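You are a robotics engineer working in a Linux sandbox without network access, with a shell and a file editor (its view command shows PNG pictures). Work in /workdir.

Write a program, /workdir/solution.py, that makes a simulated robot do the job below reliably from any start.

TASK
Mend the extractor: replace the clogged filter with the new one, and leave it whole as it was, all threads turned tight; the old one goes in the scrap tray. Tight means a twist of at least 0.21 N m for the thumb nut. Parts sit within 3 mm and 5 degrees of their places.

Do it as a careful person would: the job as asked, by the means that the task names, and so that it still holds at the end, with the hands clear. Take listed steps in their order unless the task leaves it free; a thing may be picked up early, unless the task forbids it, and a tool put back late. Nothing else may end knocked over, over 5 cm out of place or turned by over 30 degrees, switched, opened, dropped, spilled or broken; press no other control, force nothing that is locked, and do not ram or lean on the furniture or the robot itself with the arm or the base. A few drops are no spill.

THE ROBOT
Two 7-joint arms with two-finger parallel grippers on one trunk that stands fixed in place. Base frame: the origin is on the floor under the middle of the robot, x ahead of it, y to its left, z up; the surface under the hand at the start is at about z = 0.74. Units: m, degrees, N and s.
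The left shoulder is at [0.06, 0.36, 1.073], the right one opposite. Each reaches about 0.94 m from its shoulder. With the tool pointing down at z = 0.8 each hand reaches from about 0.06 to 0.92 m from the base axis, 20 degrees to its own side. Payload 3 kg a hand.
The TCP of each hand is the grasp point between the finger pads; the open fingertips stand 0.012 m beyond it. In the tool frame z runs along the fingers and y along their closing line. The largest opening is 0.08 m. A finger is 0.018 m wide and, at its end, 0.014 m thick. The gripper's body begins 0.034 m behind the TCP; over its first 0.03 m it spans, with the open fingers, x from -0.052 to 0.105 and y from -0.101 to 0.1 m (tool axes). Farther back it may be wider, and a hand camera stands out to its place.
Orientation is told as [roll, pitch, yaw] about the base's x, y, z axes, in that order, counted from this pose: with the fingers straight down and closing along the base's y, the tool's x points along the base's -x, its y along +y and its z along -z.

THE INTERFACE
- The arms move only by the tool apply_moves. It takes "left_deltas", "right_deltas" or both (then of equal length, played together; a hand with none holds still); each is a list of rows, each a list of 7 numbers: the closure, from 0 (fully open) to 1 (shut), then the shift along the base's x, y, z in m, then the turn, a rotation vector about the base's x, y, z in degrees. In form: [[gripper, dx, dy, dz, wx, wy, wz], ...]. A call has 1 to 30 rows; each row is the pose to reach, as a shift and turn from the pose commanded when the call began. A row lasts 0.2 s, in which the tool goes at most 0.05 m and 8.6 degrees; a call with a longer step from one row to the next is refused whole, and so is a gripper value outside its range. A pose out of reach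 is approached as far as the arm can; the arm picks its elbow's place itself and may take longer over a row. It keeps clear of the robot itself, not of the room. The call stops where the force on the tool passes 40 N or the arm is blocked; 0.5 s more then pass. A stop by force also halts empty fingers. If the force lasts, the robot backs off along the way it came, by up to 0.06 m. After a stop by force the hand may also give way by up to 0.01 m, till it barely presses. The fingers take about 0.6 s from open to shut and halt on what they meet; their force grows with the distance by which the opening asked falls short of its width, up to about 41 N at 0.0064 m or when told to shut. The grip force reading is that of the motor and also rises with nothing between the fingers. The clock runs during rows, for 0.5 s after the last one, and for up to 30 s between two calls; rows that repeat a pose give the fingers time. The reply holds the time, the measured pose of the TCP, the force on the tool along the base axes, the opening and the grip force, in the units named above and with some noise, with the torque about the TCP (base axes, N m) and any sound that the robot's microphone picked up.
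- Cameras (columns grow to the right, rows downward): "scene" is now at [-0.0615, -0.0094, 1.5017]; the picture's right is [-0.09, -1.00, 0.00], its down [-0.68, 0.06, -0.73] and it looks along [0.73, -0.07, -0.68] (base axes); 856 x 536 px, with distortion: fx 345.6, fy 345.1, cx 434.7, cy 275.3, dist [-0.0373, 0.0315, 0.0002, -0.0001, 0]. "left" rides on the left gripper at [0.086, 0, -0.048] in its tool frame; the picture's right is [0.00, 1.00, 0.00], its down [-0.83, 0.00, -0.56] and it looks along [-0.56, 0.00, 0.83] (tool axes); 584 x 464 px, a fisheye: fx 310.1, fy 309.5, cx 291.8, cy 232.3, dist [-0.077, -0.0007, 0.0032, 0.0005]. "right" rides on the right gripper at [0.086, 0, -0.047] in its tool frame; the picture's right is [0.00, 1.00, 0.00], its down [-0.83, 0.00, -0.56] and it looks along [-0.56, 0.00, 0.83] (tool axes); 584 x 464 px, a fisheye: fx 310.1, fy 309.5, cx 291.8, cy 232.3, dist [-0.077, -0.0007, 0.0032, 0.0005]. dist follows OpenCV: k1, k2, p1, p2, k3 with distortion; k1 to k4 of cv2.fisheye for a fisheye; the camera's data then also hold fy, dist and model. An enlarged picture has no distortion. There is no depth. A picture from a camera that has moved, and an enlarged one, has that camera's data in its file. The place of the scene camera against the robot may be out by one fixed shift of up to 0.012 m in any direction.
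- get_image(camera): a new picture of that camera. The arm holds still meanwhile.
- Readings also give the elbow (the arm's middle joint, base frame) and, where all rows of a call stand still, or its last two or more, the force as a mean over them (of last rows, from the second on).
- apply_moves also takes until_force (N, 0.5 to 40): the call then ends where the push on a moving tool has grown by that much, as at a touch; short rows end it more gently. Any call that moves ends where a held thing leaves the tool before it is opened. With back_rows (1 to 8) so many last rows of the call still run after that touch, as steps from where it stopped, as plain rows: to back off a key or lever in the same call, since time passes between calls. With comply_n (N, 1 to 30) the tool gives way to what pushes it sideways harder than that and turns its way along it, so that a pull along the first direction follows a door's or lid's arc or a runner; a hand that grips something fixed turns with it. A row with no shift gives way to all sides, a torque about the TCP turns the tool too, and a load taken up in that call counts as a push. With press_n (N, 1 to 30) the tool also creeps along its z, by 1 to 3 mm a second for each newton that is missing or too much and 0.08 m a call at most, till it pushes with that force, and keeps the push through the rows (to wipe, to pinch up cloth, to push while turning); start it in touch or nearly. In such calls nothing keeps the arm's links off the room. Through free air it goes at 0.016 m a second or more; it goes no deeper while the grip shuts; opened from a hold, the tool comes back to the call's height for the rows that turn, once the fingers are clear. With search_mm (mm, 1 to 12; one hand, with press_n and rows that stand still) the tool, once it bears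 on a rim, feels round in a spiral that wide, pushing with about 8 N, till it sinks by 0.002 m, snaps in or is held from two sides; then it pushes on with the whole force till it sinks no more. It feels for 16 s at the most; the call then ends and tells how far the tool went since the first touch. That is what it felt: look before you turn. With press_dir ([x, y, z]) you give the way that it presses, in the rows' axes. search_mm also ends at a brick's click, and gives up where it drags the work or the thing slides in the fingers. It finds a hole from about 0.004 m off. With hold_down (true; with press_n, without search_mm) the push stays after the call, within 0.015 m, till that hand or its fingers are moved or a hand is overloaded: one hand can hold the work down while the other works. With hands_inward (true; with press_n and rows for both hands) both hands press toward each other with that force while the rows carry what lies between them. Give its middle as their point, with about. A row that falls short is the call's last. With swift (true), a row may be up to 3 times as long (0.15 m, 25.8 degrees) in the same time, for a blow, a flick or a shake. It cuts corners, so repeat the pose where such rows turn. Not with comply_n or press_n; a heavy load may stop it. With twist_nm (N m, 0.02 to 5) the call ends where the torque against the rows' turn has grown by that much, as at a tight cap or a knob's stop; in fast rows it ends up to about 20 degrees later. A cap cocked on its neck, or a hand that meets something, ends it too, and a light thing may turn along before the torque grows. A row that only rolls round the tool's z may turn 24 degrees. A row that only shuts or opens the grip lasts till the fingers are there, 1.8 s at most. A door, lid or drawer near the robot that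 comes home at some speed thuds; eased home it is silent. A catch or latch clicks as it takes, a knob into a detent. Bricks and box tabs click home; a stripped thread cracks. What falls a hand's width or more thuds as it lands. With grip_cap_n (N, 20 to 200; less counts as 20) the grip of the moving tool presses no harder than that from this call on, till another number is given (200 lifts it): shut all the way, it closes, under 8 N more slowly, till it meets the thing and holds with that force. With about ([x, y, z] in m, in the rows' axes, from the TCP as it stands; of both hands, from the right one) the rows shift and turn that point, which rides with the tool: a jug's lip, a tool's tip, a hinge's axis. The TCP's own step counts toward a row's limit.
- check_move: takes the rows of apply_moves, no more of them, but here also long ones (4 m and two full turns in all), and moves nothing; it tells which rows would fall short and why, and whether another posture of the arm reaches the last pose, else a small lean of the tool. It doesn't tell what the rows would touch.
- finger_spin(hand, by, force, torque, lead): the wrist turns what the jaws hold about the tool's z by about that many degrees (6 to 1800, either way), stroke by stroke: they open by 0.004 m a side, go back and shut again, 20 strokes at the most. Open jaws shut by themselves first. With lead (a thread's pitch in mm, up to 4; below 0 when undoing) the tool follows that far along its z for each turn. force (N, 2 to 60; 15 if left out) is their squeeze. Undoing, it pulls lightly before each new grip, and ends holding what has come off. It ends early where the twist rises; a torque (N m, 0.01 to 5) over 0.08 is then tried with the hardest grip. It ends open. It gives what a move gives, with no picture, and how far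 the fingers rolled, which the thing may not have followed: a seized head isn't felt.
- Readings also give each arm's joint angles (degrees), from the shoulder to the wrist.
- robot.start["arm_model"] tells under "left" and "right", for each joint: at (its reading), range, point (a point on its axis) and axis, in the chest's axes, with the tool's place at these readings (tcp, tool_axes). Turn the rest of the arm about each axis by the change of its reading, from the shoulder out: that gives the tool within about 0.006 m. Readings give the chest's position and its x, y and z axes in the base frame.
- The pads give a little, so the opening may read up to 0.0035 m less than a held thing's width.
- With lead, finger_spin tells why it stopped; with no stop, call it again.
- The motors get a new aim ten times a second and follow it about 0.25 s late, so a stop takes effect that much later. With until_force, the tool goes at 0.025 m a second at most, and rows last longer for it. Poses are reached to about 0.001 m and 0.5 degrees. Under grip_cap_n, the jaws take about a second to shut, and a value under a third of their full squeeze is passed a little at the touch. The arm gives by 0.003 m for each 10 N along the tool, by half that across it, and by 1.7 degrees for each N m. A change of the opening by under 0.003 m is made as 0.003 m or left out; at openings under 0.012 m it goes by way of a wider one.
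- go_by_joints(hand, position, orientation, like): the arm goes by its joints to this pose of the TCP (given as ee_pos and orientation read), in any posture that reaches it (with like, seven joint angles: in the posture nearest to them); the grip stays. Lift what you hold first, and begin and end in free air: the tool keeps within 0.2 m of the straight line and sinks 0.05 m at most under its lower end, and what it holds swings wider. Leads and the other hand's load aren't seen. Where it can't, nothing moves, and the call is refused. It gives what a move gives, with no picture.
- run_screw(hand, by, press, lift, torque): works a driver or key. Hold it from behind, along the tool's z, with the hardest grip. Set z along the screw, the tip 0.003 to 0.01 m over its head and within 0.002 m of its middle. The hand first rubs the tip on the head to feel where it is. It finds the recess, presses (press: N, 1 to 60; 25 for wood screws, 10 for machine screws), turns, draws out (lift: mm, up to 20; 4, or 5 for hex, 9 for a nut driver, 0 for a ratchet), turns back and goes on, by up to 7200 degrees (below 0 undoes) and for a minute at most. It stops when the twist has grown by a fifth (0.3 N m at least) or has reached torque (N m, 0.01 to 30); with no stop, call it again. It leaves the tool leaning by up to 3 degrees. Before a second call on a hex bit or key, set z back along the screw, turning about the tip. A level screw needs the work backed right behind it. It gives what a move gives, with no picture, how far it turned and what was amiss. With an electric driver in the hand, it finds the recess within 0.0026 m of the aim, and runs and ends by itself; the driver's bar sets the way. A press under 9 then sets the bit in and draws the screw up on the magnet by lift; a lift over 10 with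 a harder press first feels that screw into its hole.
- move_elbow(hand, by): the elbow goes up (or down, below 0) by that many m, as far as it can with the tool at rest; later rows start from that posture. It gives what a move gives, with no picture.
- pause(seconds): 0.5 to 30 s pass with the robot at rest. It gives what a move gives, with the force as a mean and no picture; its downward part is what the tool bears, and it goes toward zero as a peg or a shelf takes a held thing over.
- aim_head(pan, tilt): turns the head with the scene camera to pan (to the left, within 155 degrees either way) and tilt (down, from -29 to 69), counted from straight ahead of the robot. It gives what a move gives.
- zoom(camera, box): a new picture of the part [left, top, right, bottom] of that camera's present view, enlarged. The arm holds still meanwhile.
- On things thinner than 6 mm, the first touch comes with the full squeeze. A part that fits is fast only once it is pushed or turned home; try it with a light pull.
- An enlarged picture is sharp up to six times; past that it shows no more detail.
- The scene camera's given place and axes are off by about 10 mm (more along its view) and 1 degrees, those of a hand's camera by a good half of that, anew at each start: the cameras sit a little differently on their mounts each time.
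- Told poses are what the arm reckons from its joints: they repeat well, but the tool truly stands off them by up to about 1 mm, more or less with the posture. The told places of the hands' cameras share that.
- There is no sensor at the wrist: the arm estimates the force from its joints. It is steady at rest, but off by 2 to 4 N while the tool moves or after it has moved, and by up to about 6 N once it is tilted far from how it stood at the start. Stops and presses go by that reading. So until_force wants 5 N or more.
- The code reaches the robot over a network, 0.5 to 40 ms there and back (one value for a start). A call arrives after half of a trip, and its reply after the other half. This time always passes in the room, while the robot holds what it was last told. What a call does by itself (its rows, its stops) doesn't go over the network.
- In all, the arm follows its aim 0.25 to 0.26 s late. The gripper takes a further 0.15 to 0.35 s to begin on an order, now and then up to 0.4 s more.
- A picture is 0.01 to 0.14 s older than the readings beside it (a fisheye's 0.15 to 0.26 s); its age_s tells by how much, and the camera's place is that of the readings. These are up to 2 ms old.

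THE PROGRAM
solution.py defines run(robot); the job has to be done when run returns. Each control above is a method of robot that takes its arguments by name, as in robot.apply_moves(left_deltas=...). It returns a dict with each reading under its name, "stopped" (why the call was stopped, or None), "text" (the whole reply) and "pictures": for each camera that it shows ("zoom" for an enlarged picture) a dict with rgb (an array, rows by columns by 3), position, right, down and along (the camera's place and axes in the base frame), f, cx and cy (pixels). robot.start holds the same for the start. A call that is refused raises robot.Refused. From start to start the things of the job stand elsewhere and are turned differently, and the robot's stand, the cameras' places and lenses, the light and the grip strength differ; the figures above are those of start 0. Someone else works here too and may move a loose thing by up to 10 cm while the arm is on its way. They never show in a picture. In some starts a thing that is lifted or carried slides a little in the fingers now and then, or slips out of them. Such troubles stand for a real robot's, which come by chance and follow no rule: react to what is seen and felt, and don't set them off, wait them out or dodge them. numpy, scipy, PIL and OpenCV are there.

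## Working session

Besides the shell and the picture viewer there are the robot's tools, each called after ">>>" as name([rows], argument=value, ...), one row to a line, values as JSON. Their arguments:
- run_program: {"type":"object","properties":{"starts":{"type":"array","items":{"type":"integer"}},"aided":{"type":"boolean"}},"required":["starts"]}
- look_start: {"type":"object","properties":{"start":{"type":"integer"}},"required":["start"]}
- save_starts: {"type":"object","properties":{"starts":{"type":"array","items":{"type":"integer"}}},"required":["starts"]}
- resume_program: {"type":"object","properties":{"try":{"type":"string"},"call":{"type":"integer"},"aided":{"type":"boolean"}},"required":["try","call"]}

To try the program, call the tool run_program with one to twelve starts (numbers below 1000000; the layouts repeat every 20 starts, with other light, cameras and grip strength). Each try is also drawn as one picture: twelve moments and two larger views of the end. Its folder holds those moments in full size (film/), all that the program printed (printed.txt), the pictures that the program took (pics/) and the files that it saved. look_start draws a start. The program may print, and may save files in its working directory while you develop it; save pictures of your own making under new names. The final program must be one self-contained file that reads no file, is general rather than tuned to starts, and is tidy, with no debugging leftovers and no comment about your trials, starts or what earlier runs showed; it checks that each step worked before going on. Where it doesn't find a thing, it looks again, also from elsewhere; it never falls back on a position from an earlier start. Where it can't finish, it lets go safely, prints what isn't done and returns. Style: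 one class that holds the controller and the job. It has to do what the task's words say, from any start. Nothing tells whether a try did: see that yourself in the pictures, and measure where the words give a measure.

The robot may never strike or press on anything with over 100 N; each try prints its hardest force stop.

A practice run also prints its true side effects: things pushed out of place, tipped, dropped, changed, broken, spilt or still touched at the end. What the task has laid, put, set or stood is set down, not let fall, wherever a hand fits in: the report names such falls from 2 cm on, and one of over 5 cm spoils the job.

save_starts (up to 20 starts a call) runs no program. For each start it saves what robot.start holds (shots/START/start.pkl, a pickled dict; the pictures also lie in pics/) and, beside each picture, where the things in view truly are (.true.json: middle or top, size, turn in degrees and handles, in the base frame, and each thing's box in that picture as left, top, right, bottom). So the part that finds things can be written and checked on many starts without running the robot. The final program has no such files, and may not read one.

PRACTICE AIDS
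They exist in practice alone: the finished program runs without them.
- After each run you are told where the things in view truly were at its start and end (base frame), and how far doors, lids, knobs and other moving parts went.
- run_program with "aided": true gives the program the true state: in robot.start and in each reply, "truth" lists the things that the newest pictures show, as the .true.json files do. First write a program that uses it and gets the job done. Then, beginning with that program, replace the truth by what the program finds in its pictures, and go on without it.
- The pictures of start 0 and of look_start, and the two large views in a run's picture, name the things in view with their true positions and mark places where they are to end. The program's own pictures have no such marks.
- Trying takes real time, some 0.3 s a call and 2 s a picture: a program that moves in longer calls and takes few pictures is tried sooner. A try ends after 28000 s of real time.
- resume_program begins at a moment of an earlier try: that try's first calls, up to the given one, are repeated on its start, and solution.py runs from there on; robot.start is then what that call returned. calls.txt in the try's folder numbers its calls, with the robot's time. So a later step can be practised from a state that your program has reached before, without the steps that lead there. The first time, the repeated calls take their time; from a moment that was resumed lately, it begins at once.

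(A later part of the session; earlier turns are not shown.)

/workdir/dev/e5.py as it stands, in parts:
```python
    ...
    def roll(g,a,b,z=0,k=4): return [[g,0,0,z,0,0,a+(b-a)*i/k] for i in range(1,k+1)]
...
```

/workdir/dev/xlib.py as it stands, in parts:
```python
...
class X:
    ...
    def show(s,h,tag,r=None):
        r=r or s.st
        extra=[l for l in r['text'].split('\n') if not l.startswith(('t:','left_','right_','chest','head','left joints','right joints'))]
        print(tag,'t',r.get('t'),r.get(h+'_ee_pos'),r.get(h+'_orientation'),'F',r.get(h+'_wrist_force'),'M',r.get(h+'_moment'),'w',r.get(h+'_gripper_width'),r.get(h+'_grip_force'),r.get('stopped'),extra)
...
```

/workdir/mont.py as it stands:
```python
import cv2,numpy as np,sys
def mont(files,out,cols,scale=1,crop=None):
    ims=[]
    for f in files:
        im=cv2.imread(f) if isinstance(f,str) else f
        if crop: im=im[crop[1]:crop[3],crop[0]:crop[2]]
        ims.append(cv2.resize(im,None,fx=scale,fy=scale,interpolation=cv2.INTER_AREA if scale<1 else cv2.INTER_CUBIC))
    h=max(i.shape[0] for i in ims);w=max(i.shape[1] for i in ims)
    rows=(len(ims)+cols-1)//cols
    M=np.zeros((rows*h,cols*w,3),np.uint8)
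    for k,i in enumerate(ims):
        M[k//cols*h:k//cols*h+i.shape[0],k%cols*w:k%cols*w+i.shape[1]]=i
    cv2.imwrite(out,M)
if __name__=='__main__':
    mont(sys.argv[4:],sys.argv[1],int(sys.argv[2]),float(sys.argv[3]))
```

View /workdir/pics/m1.png

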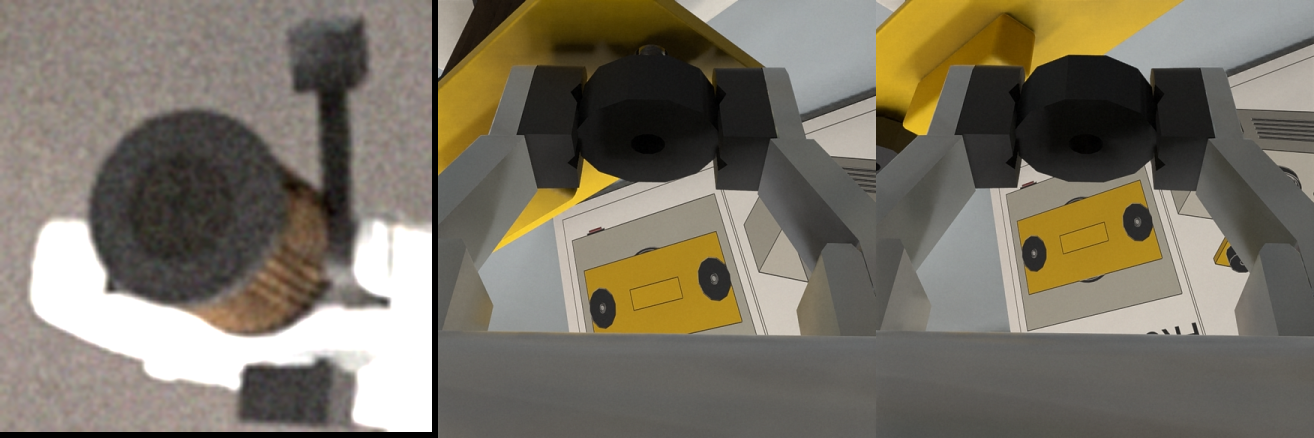

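```bash
cd /workdir; mkdir -p src; cat > src/a_geom.py <<'E'
"""Replace the clogged filter of a fume extractor with a two-armed robot.

Every part has a small solid model. The models are fitted to the edges in the pictures to tell
where things are, and the same solids keep grasps and paths clear. Poses are 4 x 4 matrices in the
base frame; a part's origin is the middle of its underside. Units: m, degrees, N and s.
"""
from types import SimpleNamespace

import cv2
import numpy as np
from numpy.linalg import inv, norm
from scipy import ndimage
from scipy.spatial.transform import Rotation


# ---------------------------------------------------------------------------------------- geometry

def frame(position=(0, 0, 0), yaw=0.0, pitch=0.0, roll=0.0):
    pose = np.eye(4)
    pose[:3, :3] = Rotation.from_euler("xyz", [roll, pitch, yaw], degrees=True).as_matrix()
    pose[:3, 3] = position
    return pose


def moved(pose, shift=(0, 0, 0), turn=(0, 0, 0)):
    """The pose shifted, and turned about its own origin by a rotation vector, in base axes."""
    result = pose.copy()
    result[:3, :3] = Rotation.from_rotvec(turn, degrees=True).as_matrix() @ pose[:3, :3]
    result[:3, 3] += shift
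    return result


def raised(pose, height):
    return moved(pose, (0, 0, height))


def offset(start, end):
    """The shift and the rotation vector that lead from one pose to another."""
    turn = Rotation.from_matrix(end[:3, :3] @ start[:3, :3].T).as_rotvec(degrees=True)
    return end[:3, 3] - start[:3, 3], turn


def placed(pose, points):
    return np.asarray(points) @ pose[:3, :3].T + pose[:3, 3]


def unit(vectors):
    return vectors / np.maximum(norm(vectors, axis=-1, keepdims=True), 1e-12)


def wrapped(angle, period=360.0):
    return (angle + period / 2) % period - period / 2


def heading(vector):
    return np.degrees(np.arctan2(vector[1], vector[0]))


def tilt(pose):
    """The angle between the pose's z axis and straight up."""
    return np.degrees(np.arccos(np.clip(pose[2, 2], -1, 1)))


# ------------------------------------------------------------------------------------ solid models

def circle(radius, corners=24, x=0.0):
    angles = np.arange(corners) * 2 * np.pi / corners
    return np.c_[x + radius * np.cos(angles), radius * np.sin(angles)]


def rectangle(length, width, x=0.0, y=0.0):
    return np.array([[1, 1], [-1, 1], [-1, -1], [1, -1]]) * [length / 2, width / 2] + [x, y]


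def edge(start, end, side_a, side_b, sharp, spacing):
    """Samples of an edge as rows of: point, direction, the normals of its two faces, sharpness."""
    count = max(1, round(norm(end - start) / spacing))
    return [np.r_[start + (end - start) * (i + 0.5) / count, unit(end - start), side_a, side_b, sharp]
            for i in range(count)]


def prism(outline, bottom, top, spacing=0.005, sharp=True):
    """A convex upright prism. Edges that are not sharp show only as part of its silhouette."""
    up = np.array([0.0, 0.0, 1.0])
    low, high = (np.c_[outline, np.full(len(outline), z)] for z in (bottom, top))
    sides = unit(np.cross(np.roll(low, -1, axis=0) - low, up))
    edges = []
    for i in range(len(outline)):
        edges += edge(low[i - 1], low[i], sides[i - 1], -up, sharp, spacing)
        edges += edge(high[i - 1], high[i], sides[i - 1], up, sharp, spacing)
        edges += edge(low[i], high[i], sides[i - 1], sides[i], False, spacing)
    planes = np.vstack([np.c_[sides, -np.sum(sides * low, axis=1)], [0, 0, 1, -top], [0, 0, -1, bottom]])
    return SimpleNamespace(edges=edges, solids=[planes])


def marking(outline, height, facing=1.0):
    """An outline on a level face, such as the mouth of a hole."""
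    corners, normal = np.c_[outline, np.full(len(outline), height)], [0, 0, facing]
    edges = [row for i in range(len(corners))
             for row in edge(corners[i - 1], corners[i], normal, normal, True, 0.005)]
    return SimpleNamespace(edges=edges, solids=[])


def model(*pieces, **traits):
    edges = np.array([row for piece in pieces for row in piece.edges])
    points = edges[:, :3]
    middle = (points.min(axis=0) + points.max(axis=0)) / 2
    return SimpleNamespace(points=points, directions=edges[:, 3:6], side_a=edges[:, 6:9],
                           side_b=edges[:, 9:12], sharp=edges[:, 12] > 0, middle=middle,
                           radius=norm(points - middle, axis=1).max(),
                           solids=[solid for piece in pieces for solid in piece.solids], **traits)


def solids_at(shape, pose):
    back = inv(pose)
    return [planes @ back for planes in shape.solids]


def distance_to(solids, points):
    """How far each point is at least from the nearest solid; negative inside."""
    result = np.full(points.shape[:-1], np.inf)
    for planes in solids:
        result = np.minimum(result, (points @ planes[:, :3].T + planes[:, 3]).max(axis=-1))
    return result


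def hidden(points, eye, solids):
    """Whether a solid stands between each point and the eye."""
    result = np.zeros(len(points), bool)
    for planes in solids:
        depth = points @ planes[:, :3].T + planes[:, 3] + 0.0003
        rate = (eye - points) @ planes[:, :3].T + 1e-12
        crossing = -depth / rate
        enters = np.where(rate < 0, crossing, 0.0).max(axis=1, initial=0.003)
        leaves = np.where(rate > 0, crossing, 1.0).min(axis=1, initial=1.0)
        result |= enters < leaves
    return result

E
cat > src/c_vision.py <<'E'

# ------------------------------------------------------------------------------------------ vision

def make_view(picture, mount, blockers=()):
    """A picture made ready for fitting; mount is the camera's true pose in its told frame."""
    told = np.eye(4)
    told[:3] = np.column_stack([picture[key] for key in ("right", "down", "along", "position")])
    rgb = cv2.GaussianBlur(np.asarray(picture["rgb"], np.float32), (0, 0), 1.1)
    level = cv2.GaussianBlur(rgb.mean(axis=2), (0, 0), 6)[..., None] + 25
    slopes = [cv2.Sobel(rgb, -1, dx, 1 - dx, scale=1 / 8) / level for dx in (1, 0)]
    grain = np.median(norm(slopes[0][::4, ::4], axis=2))
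    return SimpleNamespace(lens=picture, rgb=rgb, slopes=slopes, faint=max(0.010, 2.8 * grain),
                           told=told, pose=told @ mount, blockers=list(blockers))


def project(lens, camera, points):
    local = (np.asarray(points) - camera[:3, 3]) @ camera[:3, :3]
    flat = local[..., :2] / np.maximum(local[..., 2:], 1e-3)
    if "dist" in lens:
        k, radius = lens["dist"], np.maximum(norm(flat, axis=-1, keepdims=True), 1e-9)
        if lens["model"] == "fisheye":
            angle = np.arctan(radius)
            flat = flat * angle / radius * np.polyval([k[3], k[2], k[1], k[0], 1], angle ** 2)
        else:
            flat = flat * np.polyval([k[4], k[1], k[0], 1], np.minimum(radius, 1.7) ** 2)
    return flat * [lens["f"], lens.get("fy", lens["f"])] + [lens["cx"], lens["cy"]]


def in_picture(view, pixels):
    rows, columns = view.rgb.shape[:2]
    inside = np.all((pixels > 4) & (pixels < [columns - 5, rows - 5]), axis=-1)
    if view.lens.get("model") == "fisheye":
        inside &= norm(pixels - [columns / 2, rows / 2], axis=-1) < columns / 2
    return inside


def sample(image, pixels):
    return cv2.remap(image, pixels.astype(np.float32), None, cv2.INTER_LINEAR, borderMode=cv2.BORDER_REPLICATE)


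def match_edges(view, shape, pose, window, solids):
    """For each edge sample that should show, the edge of the picture within a window across it."""
    eye = view.pose[:3, 3]
    to_eye = placed(inv(pose), eye) - shape.points
    front_a, front_b = (np.sum(side * to_eye, axis=1) > 0 for side in (shape.side_a, shape.side_b))
    index = np.flatnonzero((front_a ^ front_b) | (shape.sharp & front_a))
    points = placed(pose, shape.points[index])
    pixels = project(view.lens, view.pose, points)
    shown = in_picture(view, pixels) & ~hidden(points, eye, solids_at(shape, pose) + solids + view.blockers)
    if not shown.any():
        return None
    index, points, pixels = index[shown], points[shown], pixels[shown]
    ahead = placed(pose, shape.points[index] + 1e-4 * shape.directions[index])
    along = unit(project(view.lens, view.pose, ahead) - pixels)
    across = along[:, ::-1] * [1, -1]
    scale = view.lens["f"] / norm(points - eye, axis=1)
    span = np.maximum(window * scale, 2.0)
    steps = np.linspace(-1, 1, 21)
    probes = pixels[:, None] + (span[:, None] * steps)[..., None] * across[:, None]
    slope_x, slope_y = (sample(slope, probes) for slope in view.slopes)
    strength, askew = (norm(slope_x * way[:, None, :1] + slope_y * way[:, None, 1:], axis=2)
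                       for way in (across, along))
    before, here, after = strength[:, :-2], strength[:, 1:-1], strength[:, 2:]
    peaks = (here > before) & (here >= after) & (here > view.faint) & (here > 2 * askew[:, 1:-1])
    best = np.arange(len(index)), np.argmax(peaks * np.sqrt(here) * (1 - 0.7 * steps[1:-1] ** 2), axis=1)
    between = 0.5 * (before[best] - after[best]) / np.minimum(before[best] + after[best] - 2 * here[best], -1e-9)
    shift = (steps[1:-1][best[1]] + 0.1 * np.clip(between, -0.5, 0.5)) * span
    return SimpleNamespace(view=view, points=shape.points[index], across=across, scale=scale,
                           targets=pixels + shift[:, None] * across, found=peaks[best],
                           weights=peaks[best] * np.minimum(here[best] / (4 * view.faint), 1.0))


def fit_edges(views, shape, start, freedom, solids=(), windows=(0.004, 0.0025, 0.0015, 0.001), mount=None):
    """Draw a model onto the edges of the views.

    freedom tells how far each shift and turn may stray from the start. If the camera's mount is
    given, it is fitted too. The result's support is the share of the model's edges that show.
    """
    spread = np.r_[freedom, MOUNT_PLAY if mount is not None else []]
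    change = np.zeros(len(spread))

    def apply(values):
        values = values * spread
        fitted = None if mount is None else moved(mount, values[6:9], values[9:])
        if fitted is not None:
            for view in views:
                view.pose = view.told @ fitted
        return moved(start, values[:3], values[3:6]), fitted

    def match(window):
        pose = apply(change)[0]
        return [m for m in (match_edges(view, shape, pose, window, list(solids)) for view in views) if m]

    def misses(values):
        pose = apply(values)[0]
        return np.concatenate([np.sum((project(m.view.lens, m.view.pose, placed(pose, m.points)) - m.targets)
                                      * m.across, axis=1) / m.scale for m in matches])

    for window in windows:
        matches = match(window)
        if not matches:
            break
        miss = misses(change)
        slopes = np.column_stack([(misses(change + 1e-3 * axis) - miss) / 1e-3 for axis in np.eye(len(change))])
        weights, step = np.concatenate([m.weights for m in matches]), np.zeros(len(change))
        for tolerance in window * np.array([1.0, 0.5, 0.3, 0.2, 0.2]):
            weighted = slopes.T * weights / (1 + ((miss + slopes @ step) / tolerance) ** 2) / window ** 2
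            step = np.linalg.solve(weighted @ slopes + np.eye(len(change)), -weighted @ miss - change)
        change += step
    found = np.concatenate([np.zeros(0)] + [m.found for m in match(0.0007)])
    pose, mount = apply(change)
    return SimpleNamespace(pose=pose, mount=mount, support=found.sum() / (len(found) + 4), edges=len(found))
E
cat > dev/vis.py <<'E'
import cv2,numpy as np
def overlay(S,view,items,win=0.0007,solids=()):
    im=np.ascontiguousarray(np.asarray(view.lens['rgb'])[:,:,::-1]).copy()
    for shape,pose in items:
        m=S['match_edges'](view,shape,pose,win,list(solids))
        if m is None: continue
        px=S['project'](view.lens,view.pose,S['placed'](pose,m.points))
        for p,f in zip(px,m.found): cv2.circle(im,(int(p[0]*16),int(p[1]*16)),22,(0,255,0) if f else (255,0,255),-1,cv2.LINE_AA,4)
    return im
E
cat > dev/dims.py <<'E'
import sys,pickle,glob; sys.path[:0]=['.','dev']
exec(open('src/a_geom.py').read()); exec(open('src/c_vision.py').read())
from mont import mont; from vis import overlay
MOUNT_PLAY=[.004,.004,.005,.6,.6,.6]
np.set_printoptions(precision=2,suppress=True,linewidth=200)
def cover(w=0.05,bl=0.048,bw=0.014): return model(prism(rectangle(0.136,w),0,0.005),prism(rectangle(bl,bw),0.005,0.023,sharp=False))
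def nut(r=0.014): return model(prism(circle(r,12),0.005,0.015,0.0025),prism(circle(0.006,12),0,0.005,0.0025),marking(circle(0.0032,12),0.015))
for f in sorted(glob.glob('runs/006*/log.pkl')):
    L=pickle.load(open(f,'rb'))
    pics=[r['pictures']['zoom'] for r in L if r['tag']=='calib' and 'zoom' in r['pictures']]
    t=[t for r in L for t in r.get('truth',[]) if t['name']=='filter cover'][0]
    T=frame([*t['centre'][:2],0.848],t['yaw'])
    views=[make_view(p,np.eye(4)) for p in pics]
    out=[]
    for w in (0.046,0.048,0.049,0.05,0.052):
        sol=sum([solids_at(nut(0.015),T@frame([s*0.055,0,0.005])) for s in(1,-1)],[])
        r=fit_edges(views,cover(w),T,[.02,.02,.02,.01,.01,5],sol,(0.012,0.008,0.006,0.004,0.003,0.002,0.0015,0.001,0.001),np.eye(4))
        out.append((r.support,w,r))
    _,w,r=max(out,key=lambda o:o[0])
    d=offset(T,r.pose); m=offset(np.eye(4),r.mount)
    print(f[9:17],np.array([o[0] for o in out]),d[0]*1000,d[1][2].round(2),'mount',m[0]*1000,m[1])
    for v in views: v.pose=v.told@r.mount
mont([overlay(globals(),v,[(cover(w),r.pose)]+[(nut(),r.pose@frame([s*0.055,0,0.005])) for s in(1,-1)],solids=sol[:0]) for v in views],'pics/m1.png',2)
E
python3 dev/dims.py
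```

```text
start100 [0.59 0.65 0.63 0.59 0.61] [-3.98  2.19 -0.96] -0.41 mount [ 0.26  4.32 -0.65] [ 0.44 -0.59  0.04]
start101 [0.58 0.57 0.56 0.56 0.58] [-3.98  3.09  2.1 ] 0.54 mount [-2.13  1.05 -2.35] [0.44 0.22 0.02]
start104 [0.52 0.44 0.46 0.49 0.57] [ 1.37 -1.16  9.41] 0.38 mount [3.24 4.01 9.6 ] [-0.06  0.61 -0.11]
start106 [0.44 0.48 0.49 0.47 0.42] [-6.69  7.27  5.76] -0.24 mount [ 4.88 -4.93  1.76] [0.63 0.82 0.  ]
start107 [0.47 0.52 0.62 0.59 0.57] [-3.54  1.74 -0.38] 0.81 mount [ 4.75  2.27 -6.2 ] [0.1  0.54 0.13]
start109 [0.65 0.56 0.53 0.52 0.54] [-4.98  0.81 -1.17] 0.15 mount [ 1.87 -2.31 -5.4 ] [ 0.62 -0.46  0.07]
start111 [0.45 0.45 0.5  0.51 0.55] [-2.97  0.58  0.37] -0.15 mount [-5.48  2.65  2.16] [ 0.52 -0.49 -0.07]
start113 [0.49 0.49 0.49 0.51 0.56] [ 0.94 -1.06 13.7 ] 0.0 mount [-0.25  5.83  8.72] [-0.1  -0.42  0.16]
start114 [0.3  0.32 0.34 0.32 0.62] [-3.15 -0.71  2.03] -0.35 mount [ 2.76  5.82 11.43] [ 0.07 -0.05  0.28]
start118 [0.69 0.66 0.64 0.67 0.63] [-5.55  0.3   0.49] -0.19 mount [1.42 0.88 0.5 ] [-0.18  0.29 -0.01]
```

View /workdir/pics/m1.png

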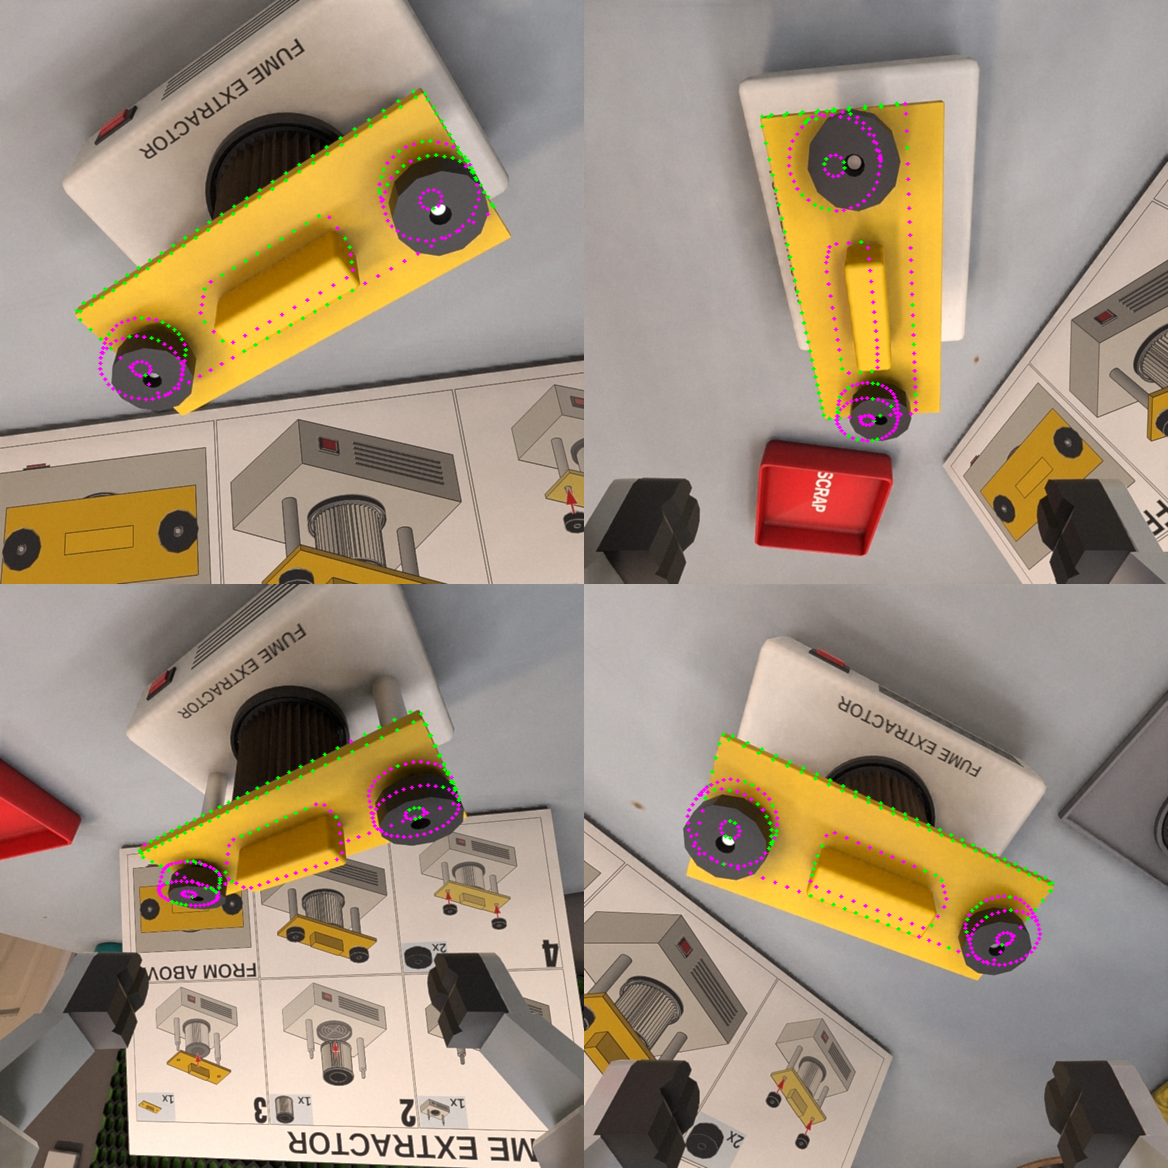

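```bash
cd /workdir; cat > dev/dims.py <<'E'
import sys,pickle,glob; sys.path[:0]=['.','dev']
exec(open('src/a_geom.py').read()); exec(open('src/c_vision.py').read())
from mont import mont; from vis import overlay
MOUNT_PLAY=[.004,.004,.005,.6,.6,.6]
np.set_printoptions(precision=2,suppress=True,linewidth=200)
def cover(l=0.136,w=0.058,th=0.005,bl=0.048,bw=0.014,bh=0.023): return model(prism(rectangle(l,w),0,th),prism(rectangle(bl,bw),th,bh,sharp=False))
def nut(r=0.014,k=0.005,hole=0.0032,top=0.015): return model(prism(circle(r,12),k,top,0.0025),prism(circle(0.006,12),0,k,0.0025),marking(circle(hole,12),top))
def cost(data,fn,p,win):
    sh=fn(**p); c=[]
    for views,T,sol in data:
        for v in views:
            m=match_edges(v,sh,T,win,sol)
            if m is None: continue
            e=np.abs(np.sum((project(v.lens,v.pose,placed(T,m.points))-m.targets)*m.across,axis=1)/m.scale)
            c+=list(np.where(m.found,np.minimum(e,win*0.7),win*0.7))
    return np.mean(c)
def tune(data,fn,p,free,rounds=((0.002,0.001),(0.0012,0.0004),(0.001,0.00015))):
    for win,st in rounds:
        data=[(v,fit_edges(v,fn(**p),T,free,sol).pose,sol) for v,T,sol in data]
        for k in p:
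            c=[(cost(data,fn,{**p,k:p[k]+j*st},win),j) for j in(-2,-1,0,1,2)]
            p[k]+=min(c)[1]*st
    fits=[fit_edges(v,fn(**p),T,free,sol) for v,T,sol in data]
    print({k:round(v*1000,2) for k,v in p.items()},round(min(c)[0]*1000,3),np.array([f.support for f in fits]))
    return p,fits
if __name__=='__main__':
  CD=[];ND=[];FD=[];M={}
  for f in sorted(glob.glob('runs/006*/log.pkl')):
    L=pickle.load(open(f,'rb'))
    pics=[r['pictures']['zoom'] for r in L if r['tag']=='calib' and 'zoom' in r['pictures']]
    t=[t for r in L for t in r.get('truth',[]) if t['name']=='filter cover'][0]
    T=frame([*t['centre'][:2],0.848],t['yaw'])
    views=[make_view(p,np.eye(4)) for p in pics]
    sol=sum([solids_at(nut(0.015),T@frame([s*0.055,0,0.005])) for s in(1,-1)],[])
    r=fit_edges(views,cover(),T,[.002,.002,.002,.01,.01,5],sol,(0.012,0.008,0.006,0.004,0.003),np.eye(4))
    r=fit_edges(views,cover(),r.pose,[.02,.02,.02,.01,.01,5],sol,(0.003,0.002,0.0015,0.001,0.001),r.mount)
    d=offset(T,r.pose); m=offset(np.eye(4),r.mount); M[f]=r.mount
    print(f[9:17],round(r.support,2),d[0]*1000,d[1][2].round(2),'mount',m[0]*1000,m[1], 'per view',*[offset(r.pose,fit_edges([v],cover(),r.pose,[.02,.02,.02,.01,.01,5],sol).pose)[0]*1000 for v in views])
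    if len(CD)<4:
        CD.append((views,r.pose,sol)); ND+=[(views,r.pose@frame([s*0.055,0,0.005]),[]) for s in(1,-1)]
  pickle.dump(M,open('dev/mounts.pkl','wb'))
  tune(CD,cover,dict(l=0.136,w=0.058,th=0.005,bl=0.048,bw=0.014,bh=0.023),[.01,.01,.0001,.01,.01,5])
  p,fits=tune(ND,nut,dict(r=0.014,k=0.005,hole=0.0032,top=0.015),[.01,.01,.0001,.01,.01,5])
  mont([overlay(globals(),v,[(cover(),CD[-1][1])]+[(nut(**p),f.pose) for f in fits[-2:]]) for v in CD[-1][0]],'pics/m1.png',2)
E
time python3 dev/dims.py
```

```text
start100 0.88 [ 0.51 -0.3   1.85] -0.29 mount [ 0.18  7.87 -4.14] [ 0.81 -0.51 -0.01] per view [ 0.69  0.31 -0.61] [ 0.05  0.03 -0.74] [ 1.93 -1.51 -2.22] [-0.26  0.06  0.53]
start101 0.8 [-0.41 -1.27  3.29] 0.48 mount [-2.07  2.64 -6.69] [0.61 0.16 0.08] per view [ 1.32  0.09 -1.42] [ 0.13  0.03 -0.41] [ 0.71 -0.31 -0.68] [-0.11 -0.05  0.06]
start104 0.84 [-0.13  0.04 -0.94] -0.0 mount [ 5.75 -0.1   1.3 ] [ 0.11 -0.14 -0.03] per view [-0.06  0.04  0.1 ] [ 0.46 -0.36  0.02] [-0.17 -0.09  0.13] [-0.59  0.63 -0.23]
start106 0.88 [ 0.28 -0.61  2.2 ] 0.22 mount [ 9.69 -2.03 -0.9 ] [ 0.39  0.5  -0.48] per view [ 0.05 -0.31 -0.45] [ 0.12 -0.08 -0.37] [-0.73 -1.02 -0.57] [-0.11 -0.    0.42]
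start107 0.85 [ 0.54  0.54 -0.22] 0.75 mount [ 4.24  2.41 -7.35] [0.13 0.69 0.25] per view [ 0.04 -0.07 -0.04] [-0.02  0.12  0.14] [ 1.15 -0.04 -1.02] [-0.4  -0.82  0.15]
start109 0.89 [0.87 0.35 0.46] -0.07 mount [ 3.01 -1.04 -7.69] [ 0.65 -0.79  0.19] per view [ 0.3   0.03 -0.57] [0.02 0.21 0.25] [ 0.17 -0.1  -0.23] [ 0.05 -0.04 -0.12]
start111 0.82 [-0.6   1.96  1.71] 0.14 mount [-7.05  5.15 -2.02] [ 0.99  0.01 -0.2 ] per view [-0.06 -0.4   0.27] [-0.01  0.09 -0.08] [ 0.74  0.26 -0.71] [ 0.03 -2.47 -0.13]
start113 0.88 [ 0.72  0.29 -0.  ] -0.36 mount [2.48 0.37 2.78] [ 0.41 -0.55  0.45] per view [ 0.07 -0.    0.12] [-0.02 -0.03 -0.09] [ 0.01 -0.13 -0.19] [-0.3   0.08  0.27]
start114 0.88 [-0.29 -0.04  3.17] -0.4 mount [3.45 7.06 9.87] [ 0.18 -0.22  0.28] per view [ 0.35 -0.08 -0.61] [-0.06  0.06  0.35] [ 0.05  0.63 -0.19] [ 0.13 -0.24 -0.31]
start118 0.93 [0.4  0.98 0.23] -0.46 mount [1.23 0.78 0.25] [-0.21  0.32  0.24] per view [ 0.14 -0.01 -0.26] [-0.04  0.12  0.28] [ 0.26  0.01 -0.36] [ 0.12 -0.12 -0.28]
{'l': 136.15, 'w': 57.85, 'th': 5.0, 'bl': 46.65, 'bw': 13.3, 'bh': 22.95} 0.256 [0.92 0.84 0.9  0.92]
{'r': 14.0, 'k': 5.15, 'hole': 3.2, 'top': 15.15} 0.314 [0.9  0.81 0.79 0.66 0.82 0.76 0.84 0.89]
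real	0m4.602s
user	0m4.506s
sys	0m0.296s
```

View /workdir/pics/m1.png

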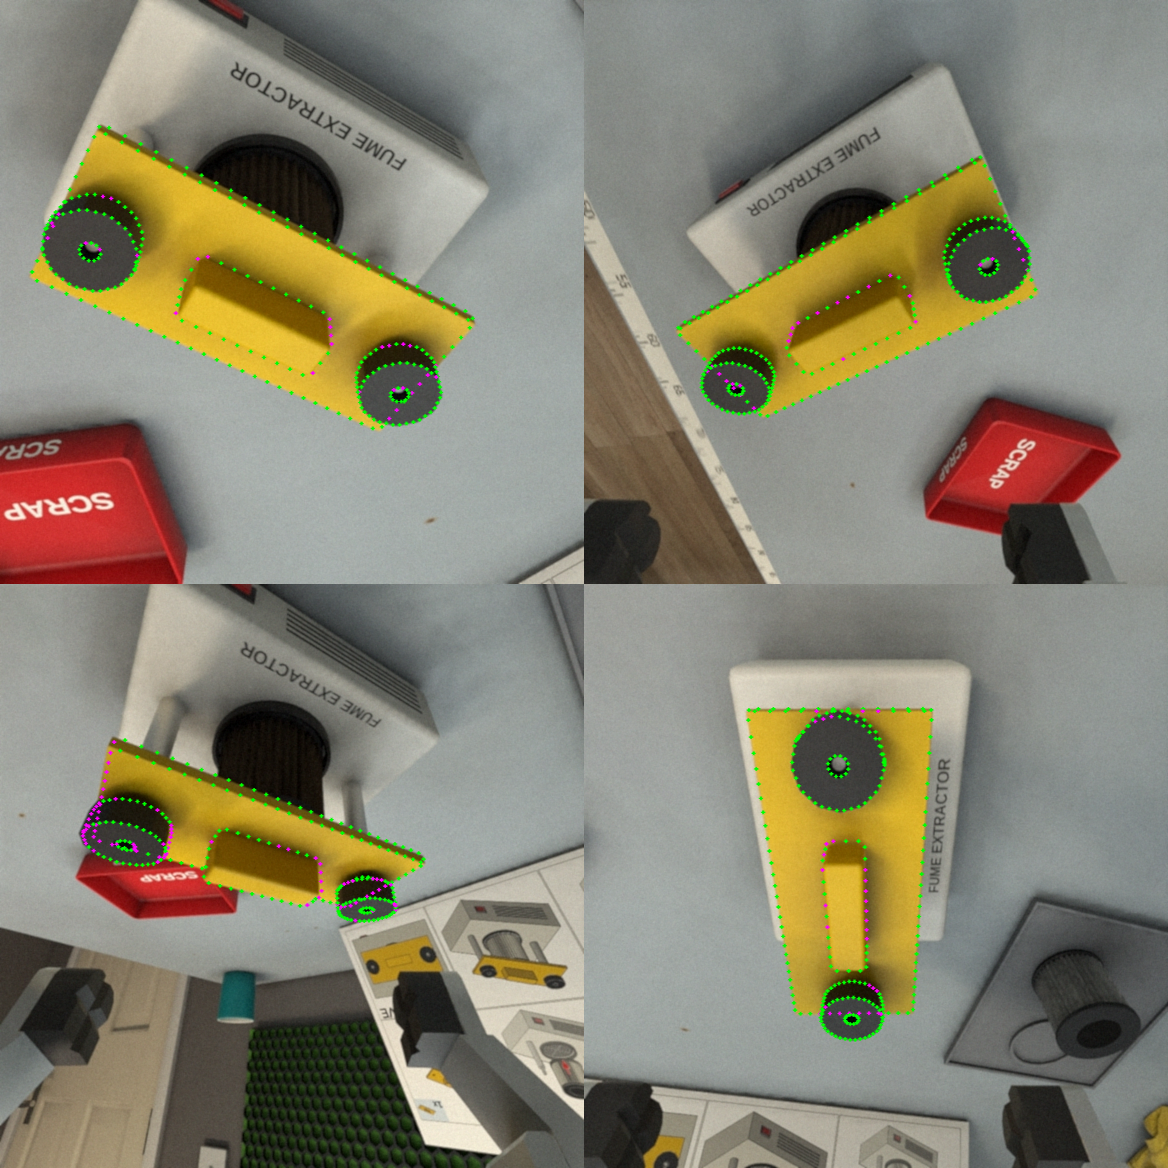

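```bash
cd /workdir; cat > dev/dims2.py <<'E'
import sys; sys.path[:0]=['.','dev']
from dims import *
import dims
L=pickle.load(open('runs/007_start3/log.pkl','rb'))
P=[p for r in L for p in r['pictures'].values()]
def body(l=0.150,w=0.105,h=0.047,ro=0.033,ri=0.030,rh=0.053,pr=0.006,ph=0.108,sr=0.0028,sh=0.1225,sp=0.055,dy=0.):
    ps=[]
    for s in(sp,-sp): ps+=[prism(circle(pr,16,s),0.048,ph,0.003),prism(circle(sr,16,s),ph,sh,0.002,sharp=False),marking(circle(0.002,12,s),0.124)]
    return model(prism(rectangle(l,w,y=dy),0.002,h,0.008,sharp=False),prism(circle(ro,48),0.048,rh),marking(circle(ri,48),rh),*ps)
T=frame([0.638,0.092,0.74],-93.3)
views=[make_view(P[i],np.eye(4)) for i in(22,24,25,27,23,26)]
r=fit_edges(views,body(),T,[.001,.001,.0001,.01,.01,1],[],(0.01,0.008,0.006,0.004,0.003,0.002),np.eye(4))
p=dict(l=0.150,w=0.105,h=0.047,ro=0.033,ri=0.030,rh=0.053,pr=0.006,ph=0.108,sr=0.0028,sp=0.055,dy=0.)
for it in range(2):
    r=fit_edges(views,body(**p),r.pose,[.01,.01,.0001,.01,.01,1],[],(0.003,0.002,0.001,0.001),r.mount)
    print(r.support,offset(T,r.pose)[0]*1000,offset(np.eye(4),r.mount)[0]*1000)
    p,fits=tune([(views,r.pose,[])],body,p,[.01,.01,.0001,.01,.01,5])
ims=[overlay(vars(dims),v,[(body(**p),fits[0].pose)]) for v in views[1:5]]
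def filt(r=0.028,cap=0.004,core=0.0265,disc=0.015,h=0.06): return model(prism(circle(r,36),0,cap),prism(circle(core,36),cap,h-cap,sharp=False),prism(circle(r,36),h-cap,h),marking(circle(disc,24),h))
M=pickle.load(open('dev/mounts.pkl','rb')); FD=[]
for f in sorted(M):
    L2=pickle.load(open(f,'rb')); t=[t for r in L2 for t in r.get('truth',[]) if t['name']=='new filter'][0]
    vs=[make_view(p,M[f]) for r in L2 if r['tag']=='approach' for p in r['pictures'].values()]
    FD.append((vs[1:],frame([*t['centre'][:2],0.745]),[]))
q,ff=tune(FD,filt,dict(cap=0.004,core=0.0265,disc=0.015,h=0.06),[.01,.01,.003,.01,.01,.01])
ims.append(overlay(vars(dims),FD[0][0][0],[(filt(**q),ff[0].pose)]))
def tray(l=0.139,w=0.119): return model(prism(rectangle(l,w),0.001,0.0295,0.008,sharp=False))
v=make_view(P[21],r.mount)
q,ff=tune([([v],frame([0.636,-0.172,0.74],-84),[])],tray,dict(l=0.139,w=0.119),[.01,.01,.0001,.01,.01,5])
ims.append(overlay(vars(dims),v,[(tray(**q),ff[0].pose)]))
mont(ims,'pics/m1.png',3,0.85)
pickle.dump(r.mount,open('dev/mount3.pkl','wb'))
E
time python3 dev/dims2.py
```

```text
0.6666666666666666 [0.05 0.57 0.  ] [ 5.21  3.18 -6.72]
{'l': 150.25, 'w': 104.85, 'h': 46.0, 'ro': 31.6, 'ri': 32.8, 'rh': 53.3, 'pr': 6.0, 'ph': 108.25, 'sr': 3.05, 'sp': 55.0, 'dy': 0.0} 0.43 [0.71]
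0.7285223367697594 [ 0.11  0.51 -0.  ] [ 5.7   3.86 -6.25]
{'l': 150.5, 'w': 104.45, 'h': 46.0, 'ro': 31.65, 'ri': 31.5, 'rh': 53.55, 'pr': 6.0, 'ph': 108.65, 'sr': 2.9, 'sp': 54.85, 'dy': 0.0} 0.425 [0.72]
{'cap': 1.85, 'core': 26.9, 'disc': 14.6, 'h': 60.0} 0.266 [0.86 0.89 0.82 0.85 0.84 0.9  0.87 0.84 0.9  0.84]
{'l': 138.85, 'w': 118.75} 0.206 [0.84]
real	0m10.988s
user	0m10.924s
sys	0m0.264s
```

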